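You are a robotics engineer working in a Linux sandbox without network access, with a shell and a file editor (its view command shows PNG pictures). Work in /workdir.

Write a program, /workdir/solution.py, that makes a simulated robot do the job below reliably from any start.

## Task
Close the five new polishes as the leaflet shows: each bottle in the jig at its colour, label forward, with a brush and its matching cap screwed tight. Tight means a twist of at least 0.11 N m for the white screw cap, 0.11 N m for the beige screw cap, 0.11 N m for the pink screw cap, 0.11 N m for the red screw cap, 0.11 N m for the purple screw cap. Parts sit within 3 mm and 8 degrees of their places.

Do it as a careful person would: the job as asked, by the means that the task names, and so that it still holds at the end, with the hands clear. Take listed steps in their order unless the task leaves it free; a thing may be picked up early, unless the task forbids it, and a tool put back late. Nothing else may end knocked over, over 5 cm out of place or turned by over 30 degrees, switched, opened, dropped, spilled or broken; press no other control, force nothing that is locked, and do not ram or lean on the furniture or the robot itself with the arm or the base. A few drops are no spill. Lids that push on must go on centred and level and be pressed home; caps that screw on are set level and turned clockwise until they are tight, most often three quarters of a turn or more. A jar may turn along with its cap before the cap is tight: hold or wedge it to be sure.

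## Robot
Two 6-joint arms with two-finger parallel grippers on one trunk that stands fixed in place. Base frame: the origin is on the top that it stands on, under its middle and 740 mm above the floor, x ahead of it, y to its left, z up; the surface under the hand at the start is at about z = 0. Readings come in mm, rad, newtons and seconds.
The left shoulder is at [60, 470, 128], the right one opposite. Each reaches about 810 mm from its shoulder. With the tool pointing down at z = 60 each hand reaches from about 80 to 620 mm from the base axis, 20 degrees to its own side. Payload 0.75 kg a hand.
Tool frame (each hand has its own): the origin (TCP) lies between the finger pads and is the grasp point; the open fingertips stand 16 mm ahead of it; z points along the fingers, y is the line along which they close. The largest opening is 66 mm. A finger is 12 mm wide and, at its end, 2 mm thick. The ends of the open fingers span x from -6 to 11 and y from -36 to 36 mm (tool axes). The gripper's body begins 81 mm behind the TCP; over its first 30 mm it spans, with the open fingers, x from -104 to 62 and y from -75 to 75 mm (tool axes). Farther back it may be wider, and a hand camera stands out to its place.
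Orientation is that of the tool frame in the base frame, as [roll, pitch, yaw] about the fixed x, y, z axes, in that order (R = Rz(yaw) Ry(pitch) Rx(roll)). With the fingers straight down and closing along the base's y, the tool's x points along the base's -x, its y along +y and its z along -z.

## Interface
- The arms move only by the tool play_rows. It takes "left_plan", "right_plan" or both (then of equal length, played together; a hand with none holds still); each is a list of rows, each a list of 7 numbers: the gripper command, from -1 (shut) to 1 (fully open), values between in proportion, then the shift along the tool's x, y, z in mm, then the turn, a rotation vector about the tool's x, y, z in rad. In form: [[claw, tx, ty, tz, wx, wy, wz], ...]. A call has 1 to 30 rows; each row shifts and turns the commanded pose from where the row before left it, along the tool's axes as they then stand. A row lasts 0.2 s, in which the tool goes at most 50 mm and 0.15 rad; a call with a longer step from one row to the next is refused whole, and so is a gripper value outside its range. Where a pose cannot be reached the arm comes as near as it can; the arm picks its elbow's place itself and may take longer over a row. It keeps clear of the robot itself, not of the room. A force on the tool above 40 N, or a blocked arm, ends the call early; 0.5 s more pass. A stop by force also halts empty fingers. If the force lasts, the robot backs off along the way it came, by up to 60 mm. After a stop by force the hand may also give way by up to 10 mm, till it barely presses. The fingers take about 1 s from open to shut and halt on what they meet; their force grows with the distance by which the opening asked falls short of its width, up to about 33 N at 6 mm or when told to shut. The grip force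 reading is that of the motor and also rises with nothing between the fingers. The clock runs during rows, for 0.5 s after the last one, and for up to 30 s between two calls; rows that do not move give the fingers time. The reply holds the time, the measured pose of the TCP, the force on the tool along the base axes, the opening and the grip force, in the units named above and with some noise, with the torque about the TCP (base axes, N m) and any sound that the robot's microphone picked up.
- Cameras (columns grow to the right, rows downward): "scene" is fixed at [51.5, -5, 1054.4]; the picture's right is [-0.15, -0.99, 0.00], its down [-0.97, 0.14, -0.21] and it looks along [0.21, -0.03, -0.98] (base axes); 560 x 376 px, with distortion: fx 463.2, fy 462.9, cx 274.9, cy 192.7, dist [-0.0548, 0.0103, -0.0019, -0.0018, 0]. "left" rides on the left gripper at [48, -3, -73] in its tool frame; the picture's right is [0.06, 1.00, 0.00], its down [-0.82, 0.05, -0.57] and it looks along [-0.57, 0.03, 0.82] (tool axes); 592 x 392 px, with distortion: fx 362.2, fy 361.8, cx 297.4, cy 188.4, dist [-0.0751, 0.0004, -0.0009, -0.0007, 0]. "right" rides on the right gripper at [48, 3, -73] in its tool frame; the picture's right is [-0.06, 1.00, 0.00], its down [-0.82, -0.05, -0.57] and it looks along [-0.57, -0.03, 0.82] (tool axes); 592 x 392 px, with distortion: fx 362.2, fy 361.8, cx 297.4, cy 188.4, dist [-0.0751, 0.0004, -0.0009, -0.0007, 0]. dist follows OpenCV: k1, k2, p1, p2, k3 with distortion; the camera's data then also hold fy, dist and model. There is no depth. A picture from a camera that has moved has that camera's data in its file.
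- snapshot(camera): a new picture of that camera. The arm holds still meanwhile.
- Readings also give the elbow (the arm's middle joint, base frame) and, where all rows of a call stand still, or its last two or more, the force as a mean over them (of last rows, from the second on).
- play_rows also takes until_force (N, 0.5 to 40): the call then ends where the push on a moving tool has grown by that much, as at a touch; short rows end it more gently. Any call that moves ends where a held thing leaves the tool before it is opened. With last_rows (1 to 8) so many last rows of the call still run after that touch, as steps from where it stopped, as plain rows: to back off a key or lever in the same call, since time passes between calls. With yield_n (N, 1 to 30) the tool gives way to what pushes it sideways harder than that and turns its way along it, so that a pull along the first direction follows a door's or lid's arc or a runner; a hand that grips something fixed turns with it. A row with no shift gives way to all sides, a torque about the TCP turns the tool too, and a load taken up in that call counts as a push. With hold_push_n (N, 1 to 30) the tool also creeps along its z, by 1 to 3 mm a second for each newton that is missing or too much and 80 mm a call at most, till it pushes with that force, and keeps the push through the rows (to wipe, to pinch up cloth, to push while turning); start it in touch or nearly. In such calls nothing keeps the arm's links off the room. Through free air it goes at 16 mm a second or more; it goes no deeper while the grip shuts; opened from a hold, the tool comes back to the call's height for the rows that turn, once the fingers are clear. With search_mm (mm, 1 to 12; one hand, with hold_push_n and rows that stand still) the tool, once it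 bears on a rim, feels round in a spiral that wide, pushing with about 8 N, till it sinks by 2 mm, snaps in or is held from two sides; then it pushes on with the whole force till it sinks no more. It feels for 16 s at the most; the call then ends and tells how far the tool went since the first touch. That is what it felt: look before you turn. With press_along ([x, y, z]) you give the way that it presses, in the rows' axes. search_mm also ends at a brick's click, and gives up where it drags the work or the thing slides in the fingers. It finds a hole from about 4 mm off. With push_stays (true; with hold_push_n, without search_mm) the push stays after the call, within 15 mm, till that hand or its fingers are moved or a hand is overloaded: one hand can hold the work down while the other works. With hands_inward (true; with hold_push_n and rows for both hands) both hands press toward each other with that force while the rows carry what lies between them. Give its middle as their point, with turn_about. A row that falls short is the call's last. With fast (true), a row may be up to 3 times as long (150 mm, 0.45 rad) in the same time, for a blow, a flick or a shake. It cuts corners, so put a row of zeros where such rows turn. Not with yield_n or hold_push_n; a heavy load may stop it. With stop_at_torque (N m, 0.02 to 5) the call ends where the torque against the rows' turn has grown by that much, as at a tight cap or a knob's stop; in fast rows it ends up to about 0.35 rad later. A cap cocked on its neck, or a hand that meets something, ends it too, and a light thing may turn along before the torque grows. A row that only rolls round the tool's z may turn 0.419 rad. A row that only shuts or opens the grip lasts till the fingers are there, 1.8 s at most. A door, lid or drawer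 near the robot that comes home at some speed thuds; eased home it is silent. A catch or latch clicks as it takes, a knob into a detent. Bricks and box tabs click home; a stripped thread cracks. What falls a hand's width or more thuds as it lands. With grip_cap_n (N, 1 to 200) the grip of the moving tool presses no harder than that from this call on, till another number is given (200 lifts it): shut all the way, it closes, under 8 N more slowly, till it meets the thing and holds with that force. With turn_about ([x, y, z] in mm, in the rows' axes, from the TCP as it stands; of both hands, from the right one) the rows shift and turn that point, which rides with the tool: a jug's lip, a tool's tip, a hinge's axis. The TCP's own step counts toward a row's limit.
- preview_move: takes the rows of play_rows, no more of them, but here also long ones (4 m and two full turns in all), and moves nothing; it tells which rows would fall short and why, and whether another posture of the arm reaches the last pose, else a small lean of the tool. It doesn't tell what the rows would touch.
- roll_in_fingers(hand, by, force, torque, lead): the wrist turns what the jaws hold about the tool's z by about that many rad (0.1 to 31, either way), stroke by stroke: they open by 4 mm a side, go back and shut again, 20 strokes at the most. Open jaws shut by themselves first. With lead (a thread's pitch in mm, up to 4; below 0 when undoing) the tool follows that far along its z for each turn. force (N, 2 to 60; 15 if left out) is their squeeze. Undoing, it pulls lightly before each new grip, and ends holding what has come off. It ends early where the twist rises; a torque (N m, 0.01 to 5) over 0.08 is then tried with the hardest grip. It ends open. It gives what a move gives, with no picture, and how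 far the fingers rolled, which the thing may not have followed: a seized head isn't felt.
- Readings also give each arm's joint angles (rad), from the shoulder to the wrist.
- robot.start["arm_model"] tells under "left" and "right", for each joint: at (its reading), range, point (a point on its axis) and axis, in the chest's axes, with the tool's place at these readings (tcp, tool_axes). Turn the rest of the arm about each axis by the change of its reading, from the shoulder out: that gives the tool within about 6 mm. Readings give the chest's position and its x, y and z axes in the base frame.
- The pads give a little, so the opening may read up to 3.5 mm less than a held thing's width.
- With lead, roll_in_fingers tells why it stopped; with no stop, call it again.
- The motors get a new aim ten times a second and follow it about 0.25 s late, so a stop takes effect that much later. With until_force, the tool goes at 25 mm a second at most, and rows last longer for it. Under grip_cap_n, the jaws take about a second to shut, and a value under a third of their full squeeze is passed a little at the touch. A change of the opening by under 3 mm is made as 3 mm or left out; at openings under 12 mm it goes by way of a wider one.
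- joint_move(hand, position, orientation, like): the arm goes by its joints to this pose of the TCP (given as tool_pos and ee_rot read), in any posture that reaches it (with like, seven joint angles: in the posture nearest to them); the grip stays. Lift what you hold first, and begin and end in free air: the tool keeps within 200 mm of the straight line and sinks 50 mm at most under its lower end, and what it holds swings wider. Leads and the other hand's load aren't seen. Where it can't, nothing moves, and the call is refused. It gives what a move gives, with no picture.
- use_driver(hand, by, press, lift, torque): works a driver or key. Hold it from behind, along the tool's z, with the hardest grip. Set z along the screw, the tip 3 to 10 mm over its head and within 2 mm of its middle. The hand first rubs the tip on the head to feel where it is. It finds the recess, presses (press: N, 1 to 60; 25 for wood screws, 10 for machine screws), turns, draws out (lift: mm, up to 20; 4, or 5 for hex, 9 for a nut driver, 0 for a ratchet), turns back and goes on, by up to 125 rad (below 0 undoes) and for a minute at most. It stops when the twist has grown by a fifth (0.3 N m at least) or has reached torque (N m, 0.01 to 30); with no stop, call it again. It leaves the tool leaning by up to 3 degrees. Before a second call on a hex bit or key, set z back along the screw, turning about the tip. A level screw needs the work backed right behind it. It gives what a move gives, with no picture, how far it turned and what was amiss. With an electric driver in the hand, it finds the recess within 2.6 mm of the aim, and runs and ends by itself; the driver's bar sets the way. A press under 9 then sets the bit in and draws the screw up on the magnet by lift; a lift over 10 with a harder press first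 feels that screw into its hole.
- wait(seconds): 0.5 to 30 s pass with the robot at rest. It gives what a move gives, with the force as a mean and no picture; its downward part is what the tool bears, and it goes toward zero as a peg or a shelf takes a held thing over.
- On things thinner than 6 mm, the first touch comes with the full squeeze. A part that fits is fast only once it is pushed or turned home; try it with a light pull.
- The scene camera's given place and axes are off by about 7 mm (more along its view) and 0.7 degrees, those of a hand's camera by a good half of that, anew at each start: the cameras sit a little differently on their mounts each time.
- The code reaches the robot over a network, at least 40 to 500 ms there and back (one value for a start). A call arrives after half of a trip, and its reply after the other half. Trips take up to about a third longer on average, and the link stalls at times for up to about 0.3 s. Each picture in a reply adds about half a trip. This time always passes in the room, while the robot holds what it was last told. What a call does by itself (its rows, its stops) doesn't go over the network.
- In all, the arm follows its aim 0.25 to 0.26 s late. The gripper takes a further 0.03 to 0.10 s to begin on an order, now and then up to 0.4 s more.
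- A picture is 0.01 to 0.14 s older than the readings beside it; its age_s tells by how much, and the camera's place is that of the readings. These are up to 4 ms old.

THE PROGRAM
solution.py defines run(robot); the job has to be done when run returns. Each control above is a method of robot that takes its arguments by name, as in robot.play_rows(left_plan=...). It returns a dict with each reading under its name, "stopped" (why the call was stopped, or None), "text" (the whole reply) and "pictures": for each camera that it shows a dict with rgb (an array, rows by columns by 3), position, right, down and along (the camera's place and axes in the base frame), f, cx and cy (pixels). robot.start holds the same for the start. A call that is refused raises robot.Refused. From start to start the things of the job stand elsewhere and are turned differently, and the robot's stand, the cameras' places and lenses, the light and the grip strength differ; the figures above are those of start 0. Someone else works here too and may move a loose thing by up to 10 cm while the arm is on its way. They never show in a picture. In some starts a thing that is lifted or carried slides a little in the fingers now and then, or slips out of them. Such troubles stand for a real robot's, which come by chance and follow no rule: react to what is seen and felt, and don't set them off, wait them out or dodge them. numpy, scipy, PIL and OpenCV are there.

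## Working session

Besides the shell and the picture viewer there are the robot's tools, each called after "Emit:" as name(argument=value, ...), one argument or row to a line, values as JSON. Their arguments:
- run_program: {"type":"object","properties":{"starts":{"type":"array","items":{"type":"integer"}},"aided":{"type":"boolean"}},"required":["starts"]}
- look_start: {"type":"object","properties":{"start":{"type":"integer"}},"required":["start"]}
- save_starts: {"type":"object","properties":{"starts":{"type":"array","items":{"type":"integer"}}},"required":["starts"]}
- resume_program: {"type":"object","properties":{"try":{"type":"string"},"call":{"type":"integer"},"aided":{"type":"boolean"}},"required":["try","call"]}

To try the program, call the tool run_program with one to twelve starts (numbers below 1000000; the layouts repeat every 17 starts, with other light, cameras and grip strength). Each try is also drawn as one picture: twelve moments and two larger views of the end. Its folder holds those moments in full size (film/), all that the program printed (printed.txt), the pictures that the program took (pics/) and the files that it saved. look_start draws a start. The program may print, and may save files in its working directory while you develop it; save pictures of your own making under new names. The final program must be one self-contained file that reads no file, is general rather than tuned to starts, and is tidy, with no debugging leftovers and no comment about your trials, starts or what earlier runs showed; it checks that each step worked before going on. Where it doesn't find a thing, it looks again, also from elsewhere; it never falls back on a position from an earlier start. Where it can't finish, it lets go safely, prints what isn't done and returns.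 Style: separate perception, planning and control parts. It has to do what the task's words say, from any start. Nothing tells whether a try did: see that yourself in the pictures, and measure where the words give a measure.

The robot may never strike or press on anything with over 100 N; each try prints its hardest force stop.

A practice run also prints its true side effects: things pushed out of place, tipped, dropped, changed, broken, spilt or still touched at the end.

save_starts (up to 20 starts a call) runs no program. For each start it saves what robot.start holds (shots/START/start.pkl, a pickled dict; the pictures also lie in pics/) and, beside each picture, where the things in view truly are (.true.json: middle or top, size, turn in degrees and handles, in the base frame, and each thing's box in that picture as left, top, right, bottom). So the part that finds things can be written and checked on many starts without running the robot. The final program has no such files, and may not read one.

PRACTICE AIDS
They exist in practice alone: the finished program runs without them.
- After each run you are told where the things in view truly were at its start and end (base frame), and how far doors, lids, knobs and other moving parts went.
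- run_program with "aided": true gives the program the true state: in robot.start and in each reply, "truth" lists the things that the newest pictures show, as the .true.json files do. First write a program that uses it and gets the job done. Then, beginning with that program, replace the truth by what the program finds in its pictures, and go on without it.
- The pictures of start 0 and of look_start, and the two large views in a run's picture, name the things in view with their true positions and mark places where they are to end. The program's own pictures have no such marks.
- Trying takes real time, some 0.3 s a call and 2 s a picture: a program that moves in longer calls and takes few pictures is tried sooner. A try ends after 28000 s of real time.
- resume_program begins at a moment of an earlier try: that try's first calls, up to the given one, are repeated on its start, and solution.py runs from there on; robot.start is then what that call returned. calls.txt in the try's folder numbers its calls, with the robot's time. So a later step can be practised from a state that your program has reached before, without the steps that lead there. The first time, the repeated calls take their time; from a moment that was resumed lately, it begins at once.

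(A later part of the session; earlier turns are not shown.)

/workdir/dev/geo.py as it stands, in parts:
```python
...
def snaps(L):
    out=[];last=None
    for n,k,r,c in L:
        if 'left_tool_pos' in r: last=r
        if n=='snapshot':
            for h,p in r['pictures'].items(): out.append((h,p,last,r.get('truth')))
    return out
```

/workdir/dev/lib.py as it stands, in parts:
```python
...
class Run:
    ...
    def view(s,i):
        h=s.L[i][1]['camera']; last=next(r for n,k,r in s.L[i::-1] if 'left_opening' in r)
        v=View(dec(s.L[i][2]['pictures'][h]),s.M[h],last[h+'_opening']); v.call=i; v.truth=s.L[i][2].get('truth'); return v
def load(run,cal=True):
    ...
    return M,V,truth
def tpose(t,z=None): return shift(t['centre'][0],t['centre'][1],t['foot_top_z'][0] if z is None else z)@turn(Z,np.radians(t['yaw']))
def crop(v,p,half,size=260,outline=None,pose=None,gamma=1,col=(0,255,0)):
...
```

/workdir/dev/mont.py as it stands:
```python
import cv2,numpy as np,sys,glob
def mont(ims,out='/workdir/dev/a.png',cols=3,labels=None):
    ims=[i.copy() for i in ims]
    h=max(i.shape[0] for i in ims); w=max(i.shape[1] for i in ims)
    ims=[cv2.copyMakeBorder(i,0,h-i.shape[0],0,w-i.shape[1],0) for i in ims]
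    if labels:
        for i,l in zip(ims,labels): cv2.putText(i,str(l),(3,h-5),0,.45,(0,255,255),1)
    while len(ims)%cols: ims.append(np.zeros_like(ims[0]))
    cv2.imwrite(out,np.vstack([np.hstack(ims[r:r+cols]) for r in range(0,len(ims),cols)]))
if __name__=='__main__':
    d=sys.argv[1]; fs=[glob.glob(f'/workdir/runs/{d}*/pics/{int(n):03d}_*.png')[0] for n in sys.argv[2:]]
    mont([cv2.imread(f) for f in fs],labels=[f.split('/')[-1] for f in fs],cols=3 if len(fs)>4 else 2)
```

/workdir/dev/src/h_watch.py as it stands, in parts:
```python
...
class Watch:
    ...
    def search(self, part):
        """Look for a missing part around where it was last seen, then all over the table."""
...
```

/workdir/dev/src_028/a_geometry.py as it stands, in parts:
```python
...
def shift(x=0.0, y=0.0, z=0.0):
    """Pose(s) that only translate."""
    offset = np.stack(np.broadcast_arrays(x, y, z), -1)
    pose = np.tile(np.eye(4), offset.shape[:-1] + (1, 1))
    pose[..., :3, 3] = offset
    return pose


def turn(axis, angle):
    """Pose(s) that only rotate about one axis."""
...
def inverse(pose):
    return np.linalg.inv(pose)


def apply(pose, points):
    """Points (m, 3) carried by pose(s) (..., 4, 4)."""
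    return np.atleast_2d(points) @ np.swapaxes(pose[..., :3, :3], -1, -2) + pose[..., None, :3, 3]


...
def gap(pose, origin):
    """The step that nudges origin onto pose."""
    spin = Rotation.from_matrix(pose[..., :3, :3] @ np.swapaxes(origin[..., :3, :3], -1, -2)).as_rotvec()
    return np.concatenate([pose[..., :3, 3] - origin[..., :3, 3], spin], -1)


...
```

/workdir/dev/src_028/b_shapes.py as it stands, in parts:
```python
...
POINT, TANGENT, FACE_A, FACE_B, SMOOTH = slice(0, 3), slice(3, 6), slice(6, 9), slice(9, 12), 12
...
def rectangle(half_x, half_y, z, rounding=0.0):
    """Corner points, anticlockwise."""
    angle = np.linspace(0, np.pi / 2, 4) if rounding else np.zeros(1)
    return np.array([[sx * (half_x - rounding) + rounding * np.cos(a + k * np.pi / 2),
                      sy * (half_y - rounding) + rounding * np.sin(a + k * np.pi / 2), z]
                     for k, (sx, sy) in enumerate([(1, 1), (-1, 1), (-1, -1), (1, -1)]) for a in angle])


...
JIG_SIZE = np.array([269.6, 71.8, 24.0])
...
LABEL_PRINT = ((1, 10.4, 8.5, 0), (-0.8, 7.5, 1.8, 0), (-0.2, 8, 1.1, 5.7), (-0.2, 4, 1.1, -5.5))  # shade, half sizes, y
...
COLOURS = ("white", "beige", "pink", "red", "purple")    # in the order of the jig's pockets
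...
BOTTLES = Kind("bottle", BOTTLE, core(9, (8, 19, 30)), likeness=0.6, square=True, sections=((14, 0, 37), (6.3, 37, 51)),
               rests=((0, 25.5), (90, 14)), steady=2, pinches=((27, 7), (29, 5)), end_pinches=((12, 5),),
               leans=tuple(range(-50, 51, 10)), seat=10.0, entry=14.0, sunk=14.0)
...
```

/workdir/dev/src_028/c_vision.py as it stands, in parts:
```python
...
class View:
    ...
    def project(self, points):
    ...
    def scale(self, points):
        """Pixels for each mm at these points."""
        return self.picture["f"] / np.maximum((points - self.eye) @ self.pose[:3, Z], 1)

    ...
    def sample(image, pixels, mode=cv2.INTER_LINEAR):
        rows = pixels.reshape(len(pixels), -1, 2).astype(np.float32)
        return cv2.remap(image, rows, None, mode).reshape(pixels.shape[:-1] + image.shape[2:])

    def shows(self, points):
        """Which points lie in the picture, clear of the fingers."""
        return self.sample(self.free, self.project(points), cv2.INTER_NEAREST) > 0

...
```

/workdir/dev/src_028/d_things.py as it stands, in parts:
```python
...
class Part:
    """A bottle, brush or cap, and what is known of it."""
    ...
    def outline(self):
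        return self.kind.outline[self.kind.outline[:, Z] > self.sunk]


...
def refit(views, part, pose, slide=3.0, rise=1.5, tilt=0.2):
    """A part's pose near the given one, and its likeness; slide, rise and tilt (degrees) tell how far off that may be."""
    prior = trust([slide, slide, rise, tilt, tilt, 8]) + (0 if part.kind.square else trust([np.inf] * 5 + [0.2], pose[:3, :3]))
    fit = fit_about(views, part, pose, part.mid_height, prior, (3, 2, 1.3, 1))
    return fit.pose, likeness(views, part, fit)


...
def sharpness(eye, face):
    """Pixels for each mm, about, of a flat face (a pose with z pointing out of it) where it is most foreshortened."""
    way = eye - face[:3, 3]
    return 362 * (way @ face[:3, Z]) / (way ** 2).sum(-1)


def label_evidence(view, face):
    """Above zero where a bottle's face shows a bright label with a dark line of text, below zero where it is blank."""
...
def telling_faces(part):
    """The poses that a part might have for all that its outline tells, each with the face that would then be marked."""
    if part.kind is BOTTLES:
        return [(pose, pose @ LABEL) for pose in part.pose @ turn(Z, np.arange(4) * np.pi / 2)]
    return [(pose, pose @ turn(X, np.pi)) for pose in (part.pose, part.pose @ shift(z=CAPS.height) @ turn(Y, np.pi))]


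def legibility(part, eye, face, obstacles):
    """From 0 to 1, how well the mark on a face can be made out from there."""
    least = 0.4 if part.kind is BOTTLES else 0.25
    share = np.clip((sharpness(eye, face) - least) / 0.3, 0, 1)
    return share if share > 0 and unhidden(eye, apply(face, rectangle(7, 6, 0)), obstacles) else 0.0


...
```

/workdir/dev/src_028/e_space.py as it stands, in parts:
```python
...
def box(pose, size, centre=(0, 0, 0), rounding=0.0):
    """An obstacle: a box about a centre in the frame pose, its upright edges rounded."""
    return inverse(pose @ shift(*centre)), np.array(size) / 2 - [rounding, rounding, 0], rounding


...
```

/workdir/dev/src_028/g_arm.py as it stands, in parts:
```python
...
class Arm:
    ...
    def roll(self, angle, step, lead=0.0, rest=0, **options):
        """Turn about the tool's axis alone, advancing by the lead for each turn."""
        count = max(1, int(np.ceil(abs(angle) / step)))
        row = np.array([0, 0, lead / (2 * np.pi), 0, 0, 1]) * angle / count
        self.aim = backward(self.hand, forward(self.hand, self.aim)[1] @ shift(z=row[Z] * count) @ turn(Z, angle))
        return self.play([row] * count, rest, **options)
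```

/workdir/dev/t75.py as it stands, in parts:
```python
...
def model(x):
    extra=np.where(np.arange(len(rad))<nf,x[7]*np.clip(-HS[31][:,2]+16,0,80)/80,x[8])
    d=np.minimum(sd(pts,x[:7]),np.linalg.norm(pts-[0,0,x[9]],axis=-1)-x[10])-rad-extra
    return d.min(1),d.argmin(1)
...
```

```bash
cd /workdir/dev; python - <<'E'
from lib import *
R=Run('028_start62')
for t in R.view(R.snaps[50]).truth: print(t)
E
cat > t92.py <<'E'
from lib import *
import sys,re
x,y=np.meshgrid(np.arange(-15,15.1,.5),np.arange(16,-18.1,-.5))
runs=sorted(r for r in os.listdir('../runs') if r[:3] in('018','021','022','023','025','027','028'))[int(sys.argv[1])::2]
D=[]
for run in runs:
    try: R=Run(run)
    except Exception as e: print(run,'skip',e); continue
    m=re.search(r'\[(\d+)\] MOVE brush',R.out); end=int(m.group(1))+30 if m else 400
    known={}; n0=len(D); off=None
    for i in R.snaps:
        if i>end: break
        tr=R.L[i][2].get('truth') or []
        for t in tr:
            if t['name']=='jig' or 'jig' in t['name']: 
                if off is None: off=R.jig@inverse(shift(t['centre'][0],t['centre'][1])@turn(Z,np.radians(t['yaw'])))
        bs=[t for t in tr if 'bottle' in t['name'] and 'square' in t['name'] and abs(t['foot_top_z'][1]-t['foot_top_z'][0]-51)<2 and t['foot_top_z'][0]<12]
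        if not bs or off is None: continue
        v=R.view(i); P={}
        for t in bs:
            c=COLOURS.index(t['name'].split()[1]); P[c]=off@tpose(t)
        for c,p in P.items():
            injig=p[Z,3]>9.3
            part=Part(BOTTLES,c,p,sunk=14. if injig else -1.)
            if v.scale(part.middle)<1.0 or v.shows(apply(p,part.outline[:,POINT])).mean()<.8: continue
            obs=[box(P[k],(28,28,38),(0,0,19),4) for k in P if k!=c]+[box(P[k],(13,13,51),(0,0,25),6) for k in P if k!=c]+[box(R.jig,JIG_SIZE,(0,0,12))]
            if not any(legibility(part,v.eye,f,obs)>0 for _,f in telling_faces(part)): continue
            part.pose,like=refit([v],part,p,slide=2.0,rise=1.0)
            g=gap(part.pose,p)
            if like<.5 or np.linalg.norm(g[:3])>5 or abs(g[5])>.15: continue
            for k,(_,F) in enumerate(telling_faces(part)):
                w=legibility(part,v.eye,F,obs)
                if w>0 and v.shows(apply(F,rectangle(12,11,0,5))).all():
                    px=v.project(apply(F,np.c_[x.ravel(),y.ravel(),0*x.ravel()])).reshape(*x.shape,2)
                    D.append(dict(run=run,call=i,c=c,k=k,w=w,jig=injig,sh=sharpness(v.eye,F),cos=sharpness(v.eye,F)/v.scale(F[:3,3]),rgb=v.sample(v.rgb,px).astype(np.float16),tint0=np.median(v.model.table_tints,0),old=label_evidence(v,F)))
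    print(run,len(D)-n0,flush=True)
    pickle.dump(D,open(f'faces{sys.argv[1]}.pkl','wb'))
E
(OMP_NUM_THREADS=1 python t92.py 0 > t92a.txt 2>&1 & OMP_NUM_THREADS=1 python t92.py 1 > t92b.txt 2>&1; wait); tail -n 40 t92a.txt t92b.txt | tr '\n' ' '
```

```text
{'name': 'capping jig', 'centre': [300.0, -50.0, 12.0], 'size': [270.0, 72.0, 24.0], 'yaw': -90.0, 'tilt': 0, 'foot_top_z': [0.0, 24.0]}
{'name': 'square white bottle', 'centre': [274.0, 218.0, 34.0], 'size': [28.0, 28.0, 51.0], 'yaw': -90.0, 'tilt': 0, 'foot_top_z': [8.0, 59.0]}
{'name': 'polish brush', 'centre': [353.0, -238.0, 38.0], 'size': [12.0, 12.0, 51.0], 'yaw': -89.0, 'tilt': 0, 'foot_top_z': [12.0, 63.0]}
{'name': 'square beige bottle', 'centre': [323.0, 156.0, 34.0], 'size': [28.0, 28.0, 51.0], 'yaw': -120.0, 'tilt': 0, 'foot_top_z': [8.0, 59.0]}
{'name': 'polish brush', 'centre': [353.0, -275.0, 38.0], 'size': [12.0, 12.0, 51.0], 'yaw': -89.0, 'tilt': 0, 'foot_top_z': [12.0, 63.0]}
{'name': 'square pink bottle', 'centre': [274.0, 280.0, 34.0], 'size': [28.0, 28.0, 51.0], 'yaw': -90.0, 'tilt': 0, 'foot_top_z': [8.0, 59.0]}
{'name': 'polish brush', 'centre': [354.0, -312.0, 38.0], 'size': [12.0, 12.0, 51.0], 'yaw': -89.0, 'tilt': 0, 'foot_top_z': [12.0, 63.0]}
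{'name': 'square red bottle', 'centre': [306.0, -104.0, 59.0], 'size': [28.0, 28.0, 51.0], 'yaw': -90.0, 'tilt': 1, 'foot_top_z': [34.0, 85.0]}
{'name': 'polish brush', 'centre': [355.0, -349.0, 38.0], 'size': [12.0, 12.0, 51.0], 'yaw': -89.0, 'tilt': 0, 'foot_top_z': [12.0, 63.0]}
{'name': 'square purple bottle', 'centre': [306.0, -158.0, 36.0], 'size': [28.0, 28.0, 51.0], 'yaw': -92.0, 'tilt': 0, 'foot_top_z': [10.0, 61.0]}
{'name': 'polish brush', 'centre': [355.0, -386.0, 38.0], 'size': [12.0, 12.0, 51.0], 'yaw': -89.0, 'tilt': 0, 'foot_top_z': [12.0, 63.0]}
{'name': 'white screw cap', 'centre': [285.0, -385.0, 19.0], 'size': [22.0, 22.0, 32.0], 'yaw': 152.0, 'tilt': 90, 'foot_top_z': [8.0, 30.0]}
{'name': 'beige screw cap', 'centre': [161.0, -175.0, 11.0], 'size': [22.0, 22.0, 32.0], 'yaw': 134.0, 'tilt': 90, 'foot_top_z': [-4.0, 26.0]}
{'name': 'pink screw cap', 'centre': [163.0, -388.0, 11.0], 'size': [22.0, 22.0, 32.0], 'yaw': 1.0, 'tilt': 90, 'foot_top_z': [-3.0, 25.0]}
{'name': 'red screw cap', 'centre': [264.0, -247.0, 19.0], 'size': [22.0, 22.0, 32.0], 'yaw': -20.0, 'tilt': 90, 'foot_top_z': [8.0, 30.0]}
{'name': 'purple screw cap', 'centre': [306.0, -301.0, 19.0], 'size': [22.0, 22.0, 32.0], 'yaw': -27.0, 'tilt': 90, 'foot_top_z': [8.0, 30.0]}
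==> t92a.txt <== 018_start1 77 018_start1002 100 018_start2001 96 018_start3 80 018_start6 83 018_start9 82 021_start10 66 021_start13 65 021_start8 74 022_start100006 24 022_start100008 19 022_start18 17 022_start21 16 022_start26 17 023_start100005 76 023_start100007 84 023_start19 96 023_start22 75 023_start27 75 025_start100011 90 025_start100017 109 025_start28 52 025_start31 79 025_start36 87 027_start100019 87 027_start30 75 027_start34 67 027_start40 82 027_start45 69 027_start60 58 028_start100024 101 028_start100026 70 028_start100029 97 028_start100032 69 028_start100039 98 028_start79 73  ==> t92b.txt <== 018_start1000 105 018_start2 278 018_start2002 104 018_start4 54 018_start7 73 021_start1 60 021_start12 52 021_start3 73 022_start100005 26 022_start100007 28 022_start100009 17 022_start19 22 022_start22 24 022_start27 29 023_start100006 131 023_start18 77 023_start21 70 023_start26 64 025_start100010 99 025_start100014 98 025_start25 86 025_start29 65 025_start32 63 025_start43 72 027_start100022 70 027_start33 78 027_start37 81 027_start41 76 027_start53 71 028_start100023 119 028_start100025 89 028_start100027 108 028_start100030 105 028_start100033 91 028_start62 62 
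```

```bash
cd /workdir/dev; cat > t93.py <<'E'
from lib import *
D=pickle.load(open('faces0.pkl','rb'))+pickle.load(open('faces1.pkl','rb'))
D=[d for d in D if d['w']>0.5]
lab=np.array([d['k']==0 for d in D]); old=np.array([d['old'] for d in D]); c=np.array([d['c'] for d in D]); jig=np.array([d['jig'] for d in D])
print(len(D),lab.sum())
for j in (0,1):
  for k in range(5):
    m=(c==k)&(jig==j); print(j,COLOURS[k],(m&lab).sum(),np.percentile(old[m&lab],[0,1,5,50]) if (m&lab).any() else '',(m&~lab).sum(),np.percentile(old[m&~lab],[50,95,99,100]) if (m&~lab).any() else '')
def tile(d,s):
    im=cv2.resize((255*d['rgb'].astype(np.float32)[...,::-1]**.8).astype(np.uint8),(100,112)); cv2.putText(im,f"{s:.1f}",(0,10),0,0.4,(0,255,0),1); return im
L=np.flatnonzero(lab&~jig); B=np.flatnonzero(~lab&~jig)
ids=list(L[np.argsort(old[L])[:45]])+list(L[np.argsort(old[L])[100::len(L)//16]][:15])+list(B[np.argsort(-old[B])[:30]])
ims=[tile(D[i],old[i]) for i in ids]
while len(ims)%15: ims.append(0*ims[0])
cv2.imwrite('a.png',np.vstack([np.hstack(ims[j:j+15]) for j in range(0,len(ims),15)]))
E
python t93.py
```

```text
4392 1336
0 white 211 [-2.47 -0.79  0.5   2.11] 441 [-1.88 -0.6  -0.29 -0.04]
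0 beige 302 [-0.56 -0.09  0.79  2.  ] 601 [-2.11 -0.75 -0.2   0.24]
0 pink 146 [-4.25 -3.28 -0.15  2.2 ] 286 [-2.16 -0.58 -0.    0.71]
0 red 173 [-4.61 -1.71  0.53  2.24] 323 [-2.39 -0.6  -0.22  0.2 ]
0 purple 146 [-1.42 -0.58  0.15  1.55] 585 [-2.75 -0.96  0.12  0.83]
1 white 40 [-3.16 -3.   -2.66 -0.71] 73 [-1.8   0.09  0.43  0.67]
1 beige 111 [-3.28 -3.22 -2.71 -1.21] 134 [-2.51 -0.67 -0.03  0.3 ]
1 pink 91 [-3.42 -3.38 -3.12 -0.48] 204 [-2.95 -0.46 -0.13  0.01]
1 red 76 [-3.44 -3.44 -3.17 -0.38] 195 [-3.07 -0.86 -0.38 -0.08]
1 purple 40 [-3.94 -3.21 -1.84 -0.51] 214 [-2.83 -1.12 -0.23  0.02]
```

View /workdir/dev/a.png

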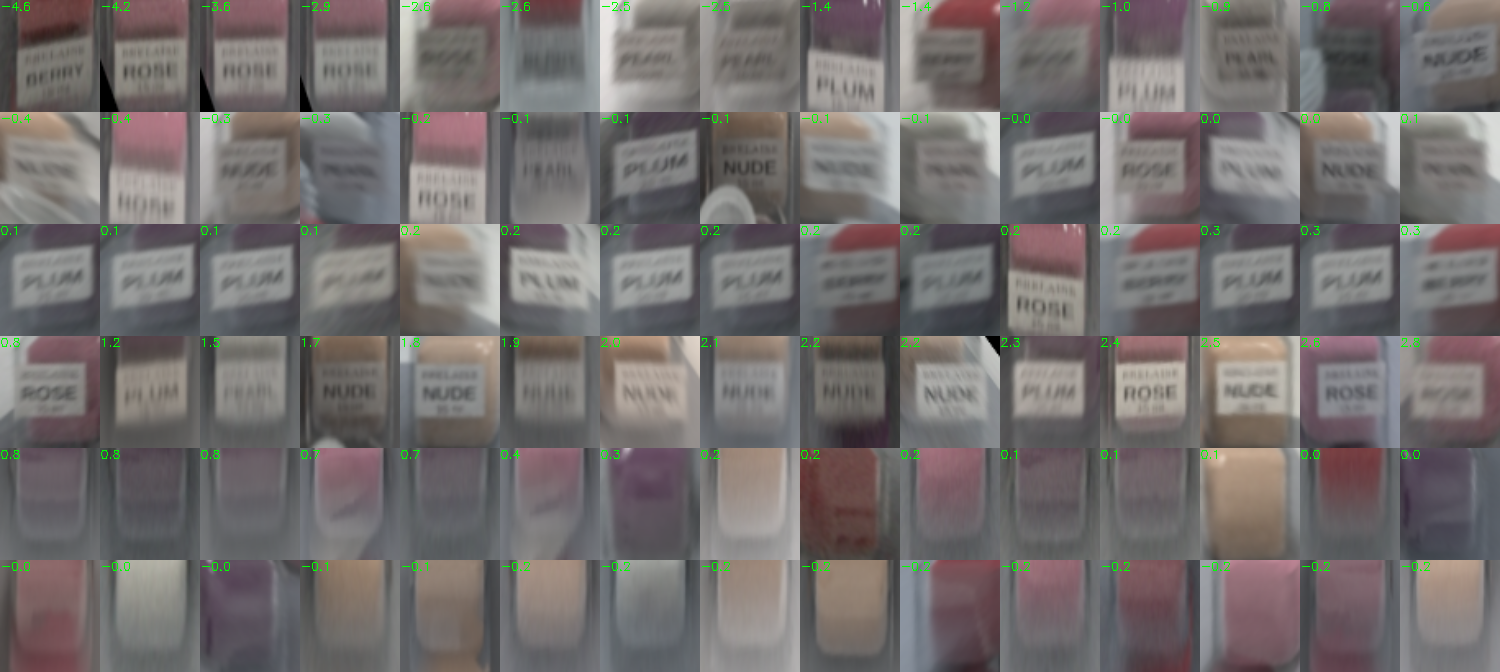

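```bash
cd /workdir/dev; cat > t94.py <<'E'
from lib import *
D=pickle.load(open('faces0.pkl','rb'))+pickle.load(open('faces1.pkl','rb'))
D=[d for d in D if d['w']>0.5]
lab=np.array([d['k']==0 for d in D]); old=np.array([d['old'] for d in D]); c=np.array([d['c'] for d in D]); jig=np.array([d['jig'] for d in D])
def tile(d,s):
    im=cv2.resize((255*d['rgb'].astype(np.float32)[...,::-1]**.8).astype(np.uint8),(100,112)); cv2.putText(im,f"{s:.1f} {d['cos']:.2f}",(0,10),0,0.4,(0,255,0),1); return im
L=np.flatnonzero(lab&jig)
ids=list(L[np.argsort(old[L])[::len(L)//45]][:45])
ims=[tile(D[i],old[i]) for i in ids]
while len(ims)%15: ims.append(0*ims[0])
cv2.imwrite('a.png',np.vstack([np.hstack(ims[j:j+15]) for j in range(0,len(ims),15)]))
E
python t94.py
```

```text
(no output)
```

View /workdir/dev/a.png

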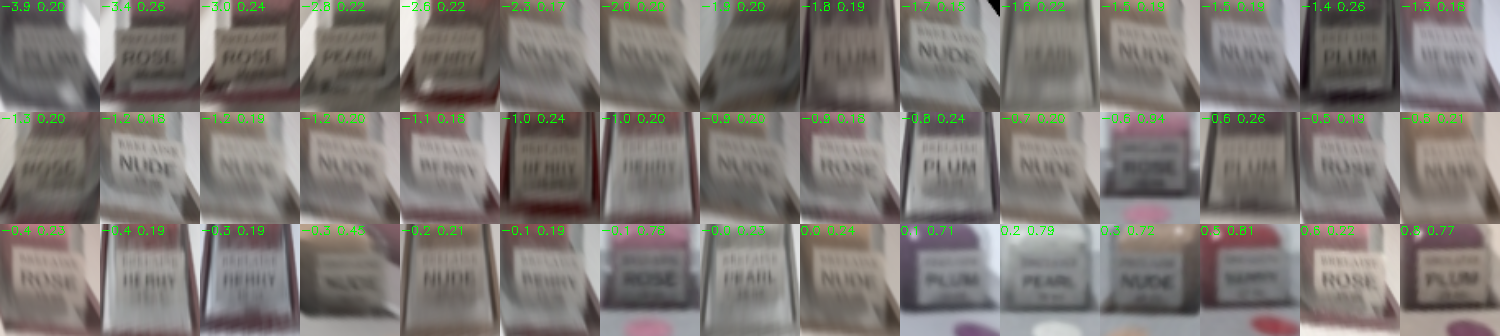

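```bash
cd /workdir/dev; cat > t95.py <<'E'
from lib import *
D=pickle.load(open('faces0.pkl','rb'))+pickle.load(open('faces1.pkl','rb'))
D=[d for d in D if d['w']>0.3]
lab=np.array([d['k']==0 for d in D]); old=np.array([d['old'] for d in D]); jig=np.array([d['jig'] for d in D]); W=np.array([d['w'] for d in D])
G=lambda im,s,sy=None: cv2.GaussianBlur(im,(0,0),s,sigmaY=sy or s)
def feats(d):
    g=np.log(d['rgb'].astype(np.float32).mean(2)+.02)
    f={}
    # rows: y=16-0.5*r ; centre row 32, centre col 30
    win=lambda im:im[24:43,26:35]
    for nm,(sx,sy) in dict(a=(6,1.5),b=(4,2)).items():
        b=G(g,sx,sy)
        ridge=np.minimum(np.roll(b,7,0),np.roll(b,-7,0))-b
        f['ridge'+nm]=win(ridge).max()
    b=G(g,3,1.5); ridge=np.minimum(np.roll(b,7,0),np.roll(b,-7,0))-b
    f['ridgemin']=win(np.minimum(np.minimum(np.roll(ridge,9,1),np.roll(ridge,-9,1)),ridge)).max()
    ridge=cv2.dilate(ridge,np.ones((3,1)))
    f['ridgemin2']=win(np.minimum(np.minimum(np.roll(ridge,9,1),np.roll(ridge,-9,1)),ridge)).max()
    hx=G(g,.8,1.5)-G(g,2.5,1.5); e=np.abs(hx)
    f['letters']=win(cv2.blur(e,(25,7))).max()
    e2=cv2.blur(e,(9,7)); f['lettersmin']=win(np.minimum(np.minimum(np.roll(e2,9,1),np.roll(e2,-9,1)),e2)).max()
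    bh=cv2.morphologyEx(G(g,.8),cv2.MORPH_BLACKHAT,np.ones((11,11))); f['bh']=win(cv2.blur(bh,(27,7))).max()
    bh=cv2.morphologyEx(G(g,.8),cv2.MORPH_BLACKHAT,np.ones((13,1))); f['bhv']=win(cv2.blur(bh,(27,7))).max()
    e2=cv2.blur(bh,(9,7)); f['bhvmin']=win(np.minimum(np.minimum(np.roll(e2,9,1),np.roll(e2,-9,1)),e2)).max()
    f['bhvmed']=np.median(bh[18:49,17:44].reshape(31,-1),1).max()
    f['bhvmed2']=np.median(cv2.blur(bh,(3,7))[24:43,17:44].max(0))
    return f
F=[feats(d) for d in D]; names=list(F[0]); A=np.array([[f[n] for n in names] for f in F]); A=np.c_[np.log(np.maximum(A,0)+.01),old]; names.append('old')
pickle.dump((A,names),open('/tmp/A.pkl','wb'))
def err(s,m):
    ts=np.percentile(s[m],np.linspace(1,99,600)); e=[((s[m&lab]<t).sum(),(s[m&~lab]>=t).sum(),t) for t in ts]; return min(e,key=lambda e:e[0]+e[1])
print(len(D),lab.sum())
for i,n in enumerate(names): print(n,err(A[:,i],~jig),err(A[:,i],jig),np.percentile(A[lab,i],[0,1,5,50]),np.percentile(A[~lab,i],[50,95,99,100]))
from scipy.optimize import minimize
res=[]
for k in (2,3):
  for ids in itertools.combinations(range(len(names)),k):
    B=np.c_[A[:,ids],np.ones(len(A))]; y=2.*lab-1
    r=minimize(lambda w:np.logaddexp(0,-y*(B@w)).sum()+.01*w@w,np.zeros(k+1),jac=lambda w:-(y/(1+np.exp(np.clip(y*(B@w),-50,50))))@B+.02*w)
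    res.append((r.fun,[names[i] for i in ids],r.x,((B@r.x>0)!=lab).sum()))
for k in (2,3):
  for r in sorted([r for r in res if len(r[1])==k],key=lambda r:r[0])[:6]: print(r)
E
python t95.py
```

```text
4840 1536
ridgea (np.int64(85), np.int64(121), np.float64(-2.5896181100517355)) (np.int64(296), np.int64(90), np.float64(-2.535769244963816)) [-4.61 -4.61 -4.08 -1.97] [-4.34 -2.44 -1.83 -0.56]
ridgeb (np.int64(157), np.int64(112), np.float64(-2.540777352656267)) (np.int64(336), np.int64(71), np.float64(-2.397294565552662)) [-4.61 -4.61 -4.61 -2.16] [-4.27 -2.42 -1.77 -0.42]
ridgemin (np.int64(68), np.int64(92), np.float64(-2.967361611663199)) (np.int64(343), np.int64(48), np.float64(-2.5372925357945966)) [-4.61 -4.61 -4.61 -2.12] [-4.61 -2.86 -2.2  -1.12]
ridgemin2 (np.int64(78), np.int64(102), np.float64(-2.881477750044235)) (np.int64(307), np.int64(80), np.float64(-2.6550242070960675)) [-4.61 -4.61 -4.61 -2.1 ] [-4.61 -2.69 -2.06 -1.12]
letters (np.int64(274), np.int64(125), np.float64(-3.3927415248428243)) (np.int64(88), np.int64(211), np.float64(-3.290942446158605)) [-4.12 -3.84 -3.68 -3.11] [-3.84 -3.16 -2.66 -2.48]
lettersmin (np.int64(106), np.int64(78), np.float64(-3.7756890935969474)) (np.int64(20), np.int64(138), np.float64(-3.6599596790558904)) [-4.2  -3.99 -3.85 -3.22] [-4.15 -3.66 -3.3  -2.66]
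bh (np.int64(54), np.int64(49), np.float64(-2.3450727492421617)) (np.int64(100), np.int64(117), np.float64(-2.3640970591909696)) [-3.63 -2.86 -2.53 -1.77] [-3.39 -2.35 -1.91 -0.94]
bhv (np.int64(56), np.int64(75), np.float64(-2.550693728704882)) (np.int64(120), np.int64(141), np.float64(-2.6681544497733523)) [-4.36 -3.21 -2.88 -1.88] [-3.71 -2.5  -2.   -0.96]
bhvmin (np.int64(82), np.int64(72), np.float64(-2.727753944536282)) (np.int64(107), np.int64(206), np.float64(-3.0384507268418455)) [-4.61 -3.6  -3.24 -2.11] [-3.99 -2.71 -2.15 -1.18]
bhvmed (np.int64(96), np.int64(57), np.float64(-2.1494574619493814)) (np.int64(391), np.int64(24), np.float64(-1.1590910131226788)) [-4.59 -3.2  -2.74 -1.61] [-3.55 -1.83 -1.25 -0.6 ]
bhvmed2 (np.int64(67), np.int64(74), np.float64(-2.51048189867717)) (np.int64(117), np.int64(159), np.float64(-2.729371558604933)) [-4.59 -3.36 -2.98 -1.87] [-3.77 -2.48 -1.95 -1.07]
old (np.int64(28), np.int64(18), np.float64(-0.09344041385316107)) (np.int64(115), np.int64(138), np.float64(-1.370079552938225)) [-4.61 -3.19 -1.84  1.71] [-2.44 -0.64 -0.13  0.83]
(np.float64(242.55182726299836), ['lettersmin', 'old'], array([ 9.72,  2.33, 38.22]), np.int64(77))
(np.float64(429.3588647517834), ['bh', 'old'], array([ 4.48,  1.47, 12.76]), np.int64(193))
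(np.float64(456.4461070587922), ['letters', 'old'], array([ 7.11,  2.21, 26.48]), np.int64(182))
(np.float64(562.9868452284169), ['bhv', 'old'], array([3.16, 1.36, 9.83]), np.int64(255))
(np.float64(601.865084028876), ['bhvmed2', 'old'], array([2.83, 1.39, 9.01]), np.int64(267))
(np.float64(637.1064192774683), ['bhvmin', 'old'], array([2.71, 1.36, 9.25]), np.int64(277))
(np.float64(230.4167708003813), ['lettersmin', 'bh', 'old'], array([ 8.05,  1.36,  2.14, 35.31]), np.int64(76))
(np.float64(232.04352872287242), ['lettersmin', 'bhvmed', 'old'], array([ 8.72,  0.78,  2.2 , 36.35]), np.int64(72))
(np.float64(232.46086768424283), ['lettersmin', 'bhv', 'old'], array([ 8.6 ,  0.91,  2.15, 36.39]), np.int64(79))
(np.float64(233.85717184544177), ['letters', 'lettersmin', 'old'], array([-3.45, 12.91,  2.26, 37.78]), np.int64(74))
(np.float64(234.40985779605282), ['lettersmin', 'bhvmin', 'old'], array([ 8.82,  0.76,  2.17, 37.  ]), np.int64(75))
(np.float64(235.70616376714733), ['lettersmin', 'bhvmed2', 'old'], array([ 8.8 ,  0.71,  2.19, 36.65]), np.int64(77))
```

```bash
cd /workdir/dev; cat > t96.py <<'E'
from lib import *
D=pickle.load(open('faces0.pkl','rb'))+pickle.load(open('faces1.pkl','rb'))
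D=[d for d in D if d['w']>0.3]
lab=np.array([d['k']==0 for d in D]); old=np.array([d['old'] for d in D]); jig=np.array([d['jig'] for d in D]); W=np.array([d['w'] for d in D]); cos=np.array([d['cos'] for d in D])
G=lambda im,s,sy=None: cv2.GaussianBlur(im,(0,0),s,sigmaY=sy or s)
x,y=np.meshgrid(np.arange(-15,15.1,.5),np.arange(16,-18.1,-.5))
detail=lambda im:G(im,1.2)-G(im,5)
T=[detail(G(sum(s*((np.abs(x)<hx)&(np.abs(y-sk*x-r)<hy)) for s,hx,hy,r in LABEL_PRINT).astype(np.float32),1)) for sk in (0,-.14,.14)]
def feats(d):
    rgb=d['rgb'].astype(np.float32); f={}
    for ch,g in (('r',np.log(rgb[...,0]+.02)),('g',np.log(rgb[...,1]+.02))):
        seen=detail(g)
        for nm,ts,dv in (('0',T[:1],6),('s',T,9)):
            m=np.array([[cv2.matchTemplate(seen[t-dv:b+dv,l-4:r+4],tt[t:b,l:r],cv2.TM_CCOEFF_NORMED) for t,b,l,r in ((12,55,6,55),(22,43,12,49))] for tt in ts])
            f['both'+ch+nm]=m.mean(1).max(); f['in'+ch+nm]=m[:,1].max()
    win=lambda im:im[24:43,26:35]
    for nm,(s1,s2,sy) in dict(a=(.8,2.5,1.5),b=(1.,2.,2.5),c=(1.2,3,2.)).items():
        e=np.abs(G(g,s1,sy)-G(g,s2,sy))
        e2=cv2.blur(e,(9,7)); f['let'+nm]=np.log(win(np.minimum(np.minimum(np.roll(e2,9,1),np.roll(e2,-9,1)),e2)).max()+.005)
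        f['letmed'+nm]=np.log(np.median(cv2.blur(e,(5,7))[24:43,17:44],1).max()+.005)
        f['letq'+nm]=np.log(cv2.erode(cv2.blur(e,(7,7)),np.ones((1,19)))[24:43,27:34].max()+.005)
    return f
F=[feats(d) for d in D]; names=list(F[0]); A=np.array([[f[n] for n in names] for f in F])
pickle.dump((A,names),open('/tmp/A.pkl','wb'))
from scipy.optimize import minimize
res=[]; wt=np.where(jig,.3,1)*W
for k in (2,3):
  for ids in itertools.combinations(range(len(names)),k):
    B=np.c_[A[:,ids],np.ones(len(A))]; y=2.*lab-1
    r=minimize(lambda w:wt@np.logaddexp(0,-y*(B@w))+.002*w@w,np.zeros(k+1),jac=lambda w:-(wt*y/(1+np.exp(np.clip(y*(B@w),-50,50))))@B+.004*w)
    s=B@r.x
    res.append((round(r.fun,1),[names[i] for i in ids],r.x,int(((s>0)!=lab)[~jig].sum()),int(((s>0)!=lab)[jig].sum()),np.percentile(s[lab&~jig],[0,1,5,50]),np.percentile(s[~lab&~jig],[50,95,99,100])))
for k in (2,3):
  for r in sorted([r for r in res if len(r[1])==k],key=lambda r:r[0])[:8]: print(*r)
E
python t96.py
```

```text
115.5 ['inr0', 'leta'] [23.05  7.57 15.43] 39 50 [-7.73 -1.89  2.14  8.86] [-9.27 -3.3  -0.97  2.31]
118.9 ['inr0', 'letb'] [23.7   9.4  26.19] 42 49 [-6.56 -1.6   1.86  9.29] [-9.18 -3.14 -0.68  2.73]
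120.7 ['bothr0', 'leta'] [25.    7.97 18.65] 33 65 [-6.55 -1.07  2.62 10.76] [-8.7  -3.17 -0.97  1.93]
124.5 ['inrs', 'leta'] [25.87  7.45 11.94] 36 80 [-3.58 -1.5   1.92  8.25] [-9.49 -3.33 -0.61  2.36]
125.5 ['inr0', 'letmedb'] [23.9   8.84 23.07] 39 61 [-7.46 -1.93  1.86  9.11] [-9.   -3.24 -0.48  2.74]
126.1 ['bothr0', 'letb'] [25.33  9.64 29.12] 42 71 [-5.53 -1.23  2.23 10.97] [-8.37 -2.98 -0.77  2.51]
126.5 ['inr0', 'letqa'] [22.46  7.41 16.71] 39 64 [-7.28 -1.89  2.08  8.52] [-8.73 -3.15 -0.78  2.38]
127.8 ['inr0', 'letmeda'] [22.9   7.03 12.84] 35 69 [-8.49 -2.01  2.14  8.53] [-8.94 -3.17 -0.68  2.56]
87.7 ['inr0', 'leta', 'letc'] [ 26.03  19.56 -12.89   8.93] 30 33 [-4.96 -1.71  2.22 11.18] [-10.32  -3.66  -1.29   3.01]
89.2 ['bothr0', 'leta', 'letc'] [ 27.56  20.88 -13.4   14.32] 31 43 [-4.89 -1.38  2.76 13.53] [-9.68 -3.61 -1.19  2.15]
92.2 ['inr0', 'leta', 'letmedc'] [25.63 16.31 -9.33 11.24] 30 37 [-6.03 -1.63  2.26 10.9 ] [-10.4   -3.49  -1.43   1.82]
93.1 ['inr0', 'letmeda', 'letmedc'] [ 25.67  19.   -12.86   6.75] 35 40 [-5.81 -1.89  2.27 11.01] [-10.01  -3.48  -1.18   2.36]
94.2 ['bothrs', 'leta', 'letc'] [ 28.84  22.22 -14.51  13.52] 33 48 [-6.07 -1.16  2.79 13.33] [-9.82 -3.57 -1.04  3.08]
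94.7 ['bothr0', 'letmeda', 'letmedc'] [ 28.36  20.71 -13.68  11.85] 37 47 [-5.62 -1.45  3.14 13.83] [-9.58 -3.33 -1.38  2.62]
97.0 ['bothr0', 'leta', 'letmedc'] [26.65 16.52 -8.82 16.63] 34 48 [-4.21 -1.78  2.75 12.92] [-9.59 -3.38 -1.15  1.83]
97.8 ['bothrs', 'letmeda', 'letmedc'] [ 29.35  21.55 -14.37  10.85] 28 54 [-6.78 -1.21  2.72 13.48] [-9.62 -3.26 -1.14  3.55]
```

```bash
cd /workdir/dev; cat > t97.py <<'E'
from lib import *
D=pickle.load(open('faces0.pkl','rb'))+pickle.load(open('faces1.pkl','rb'))
D=[d for d in D if d['w']>0.3]
lab=np.array([d['k']==0 for d in D]); old=np.array([d['old'] for d in D]); jig=np.array([d['jig'] for d in D]); W=np.array([d['w'] for d in D]); cos=np.array([d['cos'] for d in D])
A,names=pickle.load(open('/tmp/A.pkl','rb')); f=dict(zip(names,A.T))
s=27.56*f['bothr0']+20.88*f['leta']-13.4*f['letc']+14.32
def tile(i):
    d=D[i]; im=cv2.resize((255*d['rgb'].astype(np.float32)[...,::-1]**.8).astype(np.uint8),(100,112)); cv2.putText(im,f"{s[i]:.1f} {d['cos']:.2f} {d['sh']:.1f}",(0,10),0,0.35,(0,255,0),1); cv2.putText(im,f"{d['run'][1:3]}_{d['run'][9:]} {d['call']}",(0,108),0,0.35,(0,255,0),1); return im
L=np.flatnonzero(lab&~jig); B=np.flatnonzero(~lab&~jig)
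ims=[tile(i) for i in list(L[np.argsort(s[L])[:30]])+list(B[np.argsort(-s[B])[:30]])]
cv2.imwrite('a.png',np.vstack([np.hstack(ims[j:j+15]) for j in range(0,len(ims),15)]))
E
python t97.py
```

```text
(no output)
```

View /workdir/dev/a.png

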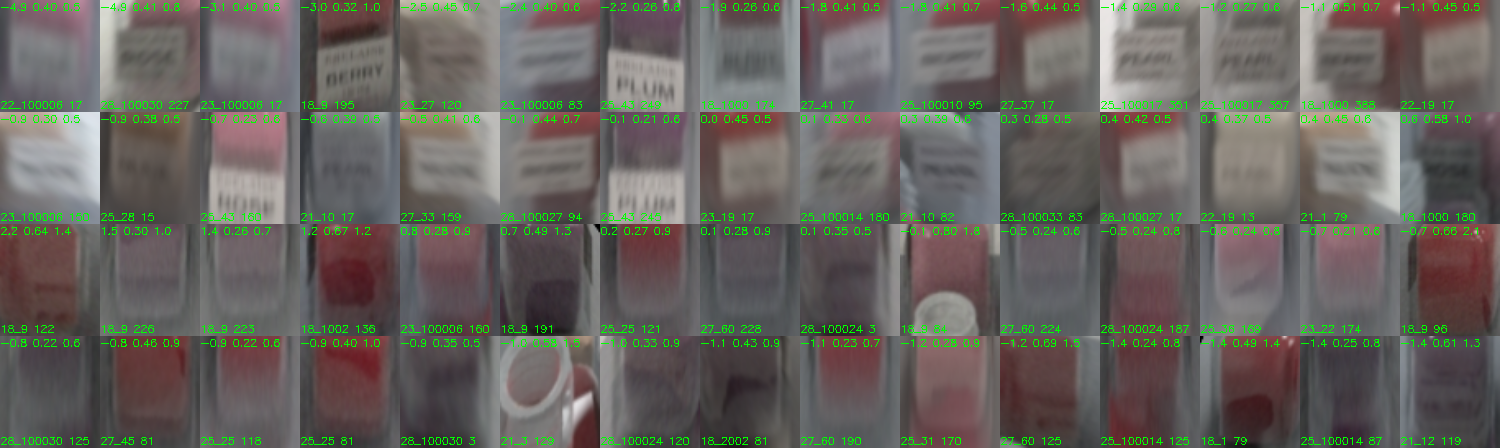

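```bash
cd /workdir/dev; cat > t98.py <<'E'
from lib import *
D=pickle.load(open('faces0.pkl','rb'))+pickle.load(open('faces1.pkl','rb'))
D=[d for d in D if d['w']>0.3]
lab=np.array([d['k']==0 for d in D]); old=np.array([d['old'] for d in D]); jig=np.array([d['jig'] for d in D]); W=np.array([d['w'] for d in D]); cos=np.array([d['cos'] for d in D])
A,names=pickle.load(open('/tmp/A.pkl','rb')); f=dict(zip(names,A.T))
G=lambda im,s,sy=None: cv2.GaussianBlur(im,(0,0),s,sigmaY=sy or s)
def feats(d):
    L=np.log(d['rgb'].astype(np.float32)+.02); g=L[...,1]; win=lambda im:im[24:43,26:35]; o={}
    t=np.stack([L[...,0]-g,L[...,2]-g],-1)-d['tint0'][:2]
    o['sat']=np.log(np.linalg.norm(t[24:42,18:43].mean((0,1)))+.1)
    o['red']=t[24:42,18:43,0].mean()
    bh=cv2.morphologyEx(G(g,.8),cv2.MORPH_BLACKHAT,np.ones((11,11))); o['bh']=np.log(win(cv2.blur(bh,(27,7))).max()+.01)
    b=G(g,1.2); o['std']=np.log((b-G(g,4))[22:44,16:45].std()+.005)
    o['vert']=np.log(np.abs(G(g,3,1)-G(g,3,3))[20:46,18:43].mean()+.003)
    o['noise']=np.log(np.median(np.abs(g-G(g,1.)))+.001)
    o['sh']=np.log(d['sh']); o['lum']=g[24:42,18:43].mean()-d['tint0'][2]
    return o
F=[feats(d) for d in D]
for n in F[0]: f[n]=np.array([o[n] for o in F])
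pickle.dump(f,open('/tmp/f.pkl','wb'))
names=['bothr0','inr0','ing0','bothg0','leta','letc','letb']+list(F[0]); A=np.column_stack([f[n] for n in names])
from scipy.optimize import minimize
res=[]; wt=np.where(jig,.3,1)*W
for k in (3,4):
  for ids in itertools.combinations(range(len(names)),k):
    if ids[0]>3: continue
    B=np.c_[A[:,ids],np.ones(len(A))]; y=2.*lab-1
    r=minimize(lambda w:wt@np.logaddexp(0,-y*(B@w))+.002*w@w,np.zeros(k+1),jac=lambda w:-(wt*y/(1+np.exp(np.clip(y*(B@w),-50,50))))@B+.004*w)
    s=B@r.x
    res.append((round(r.fun,1),[names[i] for i in ids],r.x,int(((s>0)!=lab)[~jig].sum()),int(((s>0)!=lab)[jig].sum()),np.percentile(s[lab&~jig],[0,1,5,50]),np.percentile(s[~lab&~jig],[50,95,99,100])))
for k in (3,4):
  for r in sorted([r for r in res if len(r[1])==k],key=lambda r:r[0])[:8]: print(*r)
E
python t98.py
cd ../runs; python - <<'E'
import glob,re,numpy as np
n=e=0
for f in sorted(glob.glob('02[578]_*/out.txt')):
    last={}
    for l in open(f):
        m=re.search(r'evidence (\w+ bottle) \[(.*)\] (\w+)',l)
        if m: last[m.group(1)]=np.array(m.group(2).split(),float)
        m=re.search(r'MOVE (\w+ bottle)',l)
        if m:
            n+=1
            if last[m.group(1)].max()<.8: e+=1; print(f[:-8],m.group(1),last[m.group(1)])
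print(n,e)
E
```

```text
48.9 ['inr0', 'letb', 'sat'] [23.46 11.54 -9.62 18.49] 11 31 [-3.86  0.46  4.32 13.43] [-14.95  -5.1   -2.77   2.22]
50.5 ['inr0', 'leta', 'sat'] [23.    8.79 -9.03  4.21] 12 40 [-5.71  0.62  4.5  12.48] [-14.55  -5.23  -2.97   1.37]
54.4 ['ing0', 'letb', 'sat'] [22.74 11.34 -9.02 19.36] 13 32 [-4.54  0.08  4.24 13.01] [-14.35  -4.87  -2.44   2.24]
56.3 ['ing0', 'leta', 'sat'] [22.17  8.5  -8.36  4.93] 14 36 [-4.75  0.37  4.04 12.04] [-13.85  -4.88  -2.78   1.35]
60.4 ['inr0', 'letb', 'lum'] [24.38 10.2   7.82 35.43] 15 27 [-5.9  -0.05  3.5  12.26] [-10.4   -4.32  -2.61   1.44]
61.0 ['inr0', 'leta', 'lum'] [23.58  7.94  7.81 22.68] 16 33 [-7.27 -0.14  3.77 11.61] [-10.36  -4.52  -2.67   2.98]
63.8 ['ing0', 'leta', 'lum'] [23.41  7.97  8.42 23.38] 16 34 [-6.52 -0.54  3.74 11.65] [-10.86  -4.4   -2.51   3.8 ]
64.2 ['ing0', 'letb', 'lum'] [24.15 10.21  8.63 36.15] 19 31 [-5.17 -0.12  3.26 12.22] [-10.98  -4.28  -2.1    2.24]
8.0 ['inr0', 'sat', 'vert', 'sh'] [ 17.79 -17.17  14.37 -18.16   7.86] 0 6 [ 1.06  4.78  7.32 14.51] [-29.29 -12.66  -5.88  -0.45]
9.2 ['ing0', 'sat', 'vert', 'sh'] [ 16.97 -16.56  14.39 -18.02   9.76] 1 6 [-0.45  4.65  7.08 14.24] [-28.53 -12.39  -5.72  -0.05]
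9.3 ['bothr0', 'sat', 'vert', 'sh'] [ 19.58 -16.89  14.7  -19.36  10.9 ] 0 6 [ 0.11  5.16  8.37 16.24] [-28.48 -11.81  -5.7   -0.19]
10.9 ['bothg0', 'sat', 'vert', 'sh'] [ 18.12 -16.23  14.48 -19.    12.26] 2 8 [-1.01  5.31  8.1  15.63] [-27.7  -11.34  -5.46   0.09]
19.0 ['ing0', 'vert', 'sh', 'lum'] [ 20.48   9.82 -11.82  12.5   32.08] 4 7 [-0.07  2.2   5.24 12.82] [-16.87  -7.36  -3.92   1.75]
19.2 ['inr0', 'vert', 'sh', 'lum'] [ 19.58   9.69 -11.72  11.68  31.5 ] 4 7 [ 0.03  2.04  5.3  12.37] [-16.18  -7.52  -4.14   2.6 ]
23.1 ['bothg0', 'vert', 'sh', 'lum'] [ 18.8    9.88 -12.36  10.78  34.23] 7 9 [-0.78  3.11  5.57 12.93] [-15.3   -6.41  -3.46   2.51]
24.1 ['bothr0', 'vert', 'sh', 'lum'] [ 18.23   9.66 -12.04   9.82  32.94] 10 7 [-1.16  2.66  5.42 12.44] [-14.46  -6.46  -3.22   2.93]
025_start100010 purple bottle [-1.6  -1.75 -1.92  0.  ]
025_start100010 pink bottle [ 0.   -1.47 -2.   -2.  ]
025_start100010 pink bottle [-1.6  0.  -1.6 -2. ]
025_start100011 red bottle [-1.6  0.  -1.6 -2. ]
025_start100011 red bottle [-1.6  0.  -1.6 -2. ]
025_start100011 pink bottle [-1.6 -2.  -1.6  0. ]
025_start100014 purple bottle [-1.6 -2.  -2.   0. ]
025_start100014 pink bottle [-0.04 -1.6  -2.   -2.  ]
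025_start100014 white bottle [ 0.   -2.   -2.   -1.36]
025_start100017 beige bottle [ 0.01 -1.6  -2.   -1.9 ]
025_start100017 white bottle [-2. -2. -2. -2.]
025_start100017 white bottle [-0.87  0.63 -1.6  -1.6 ]
025_start25 purple bottle [-2. -2. -2.  0.]
025_start25 white bottle [ 0.31 -1.6  -2.   -1.69]
025_start29 white bottle [ 0.  -1.6 -2.  -2. ]
025_start31 pink bottle [ 0.  -2.  -2.  -1.6]
025_start36 purple bottle [-1.6 -2.  -2.   0. ]
025_start36 beige bottle [-0.04 -1.5  -1.89 -2.  ]
025_start43 purple bottle [ 0.29 -2.   -1.73 -2.  ]
027_start100019 purple bottle [-2. -2. -2.  0.]
027_start100019 red bottle [ 0.  -1.6 -2.  -2. ]
027_start100019 beige bottle [-1.6 -2.  -1.6  0. ]
027_start34 white bottle [-1.6 -2.   0.  -1.6]
027_start37 purple bottle [-1.6 -2.  -2.   0. ]
027_start37 white bottle [ 0. -2. -2. -2.]
027_start40 pink bottle [-1.6  -1.76 -2.    0.  ]
027_start41 purple bottle [-2.    0.   -1.71 -2.  ]
027_start53 purple bottle [-1.6 -2.  -2.   0. ]
027_start60 purple bottle [ 0.29 -2.   -1.67 -2.  ]
028_start100023 white bottle [ 0.  -1.6 -2.  -2. ]
028_start100023 white bottle [ 0.   -1.43 -2.   -1.37]
028_start100023 beige bottle [ 0.79 -2.   -1.6  -1.59]
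028_start100024 beige bottle [-1.6 -2.  -1.6  0. ]
028_start100024 pink bottle [ 0.79 -1.6  -1.6  -1.05]
028_start100025 purple bottle [-2.  -2.  -1.6  0. ]
028_start100025 red bottle [-1.6 -1.6 -2.   0. ]
028_start100026 purple bottle [-2. -2. -2.  0.]
028_start100026 red bottle [ 0.   -2.   -2.   -1.68]
028_start100026 white bottle [-1.6  -2.   -1.67  0.27]
028_start100027 purple bottle [-1.6  -2.   -1.98  0.  ]
028_start100027 white bottle [ 0.46 -1.6  -2.   -2.  ]
028_start100029 white bottle [ 0.24 -2.   -1.6  -2.  ]
028_start100030 purple bottle [-1.6 -2.  -2.   0. ]
028_start100030 pink bottle [ 0.   -1.41 -1.6  -1.6 ]
028_start100032 white bottle [ 0.35 -1.6  -2.   -2.  ]
028_start100033 purple bottle [-1.6  0.  -2.  -2. ]
220 46
```

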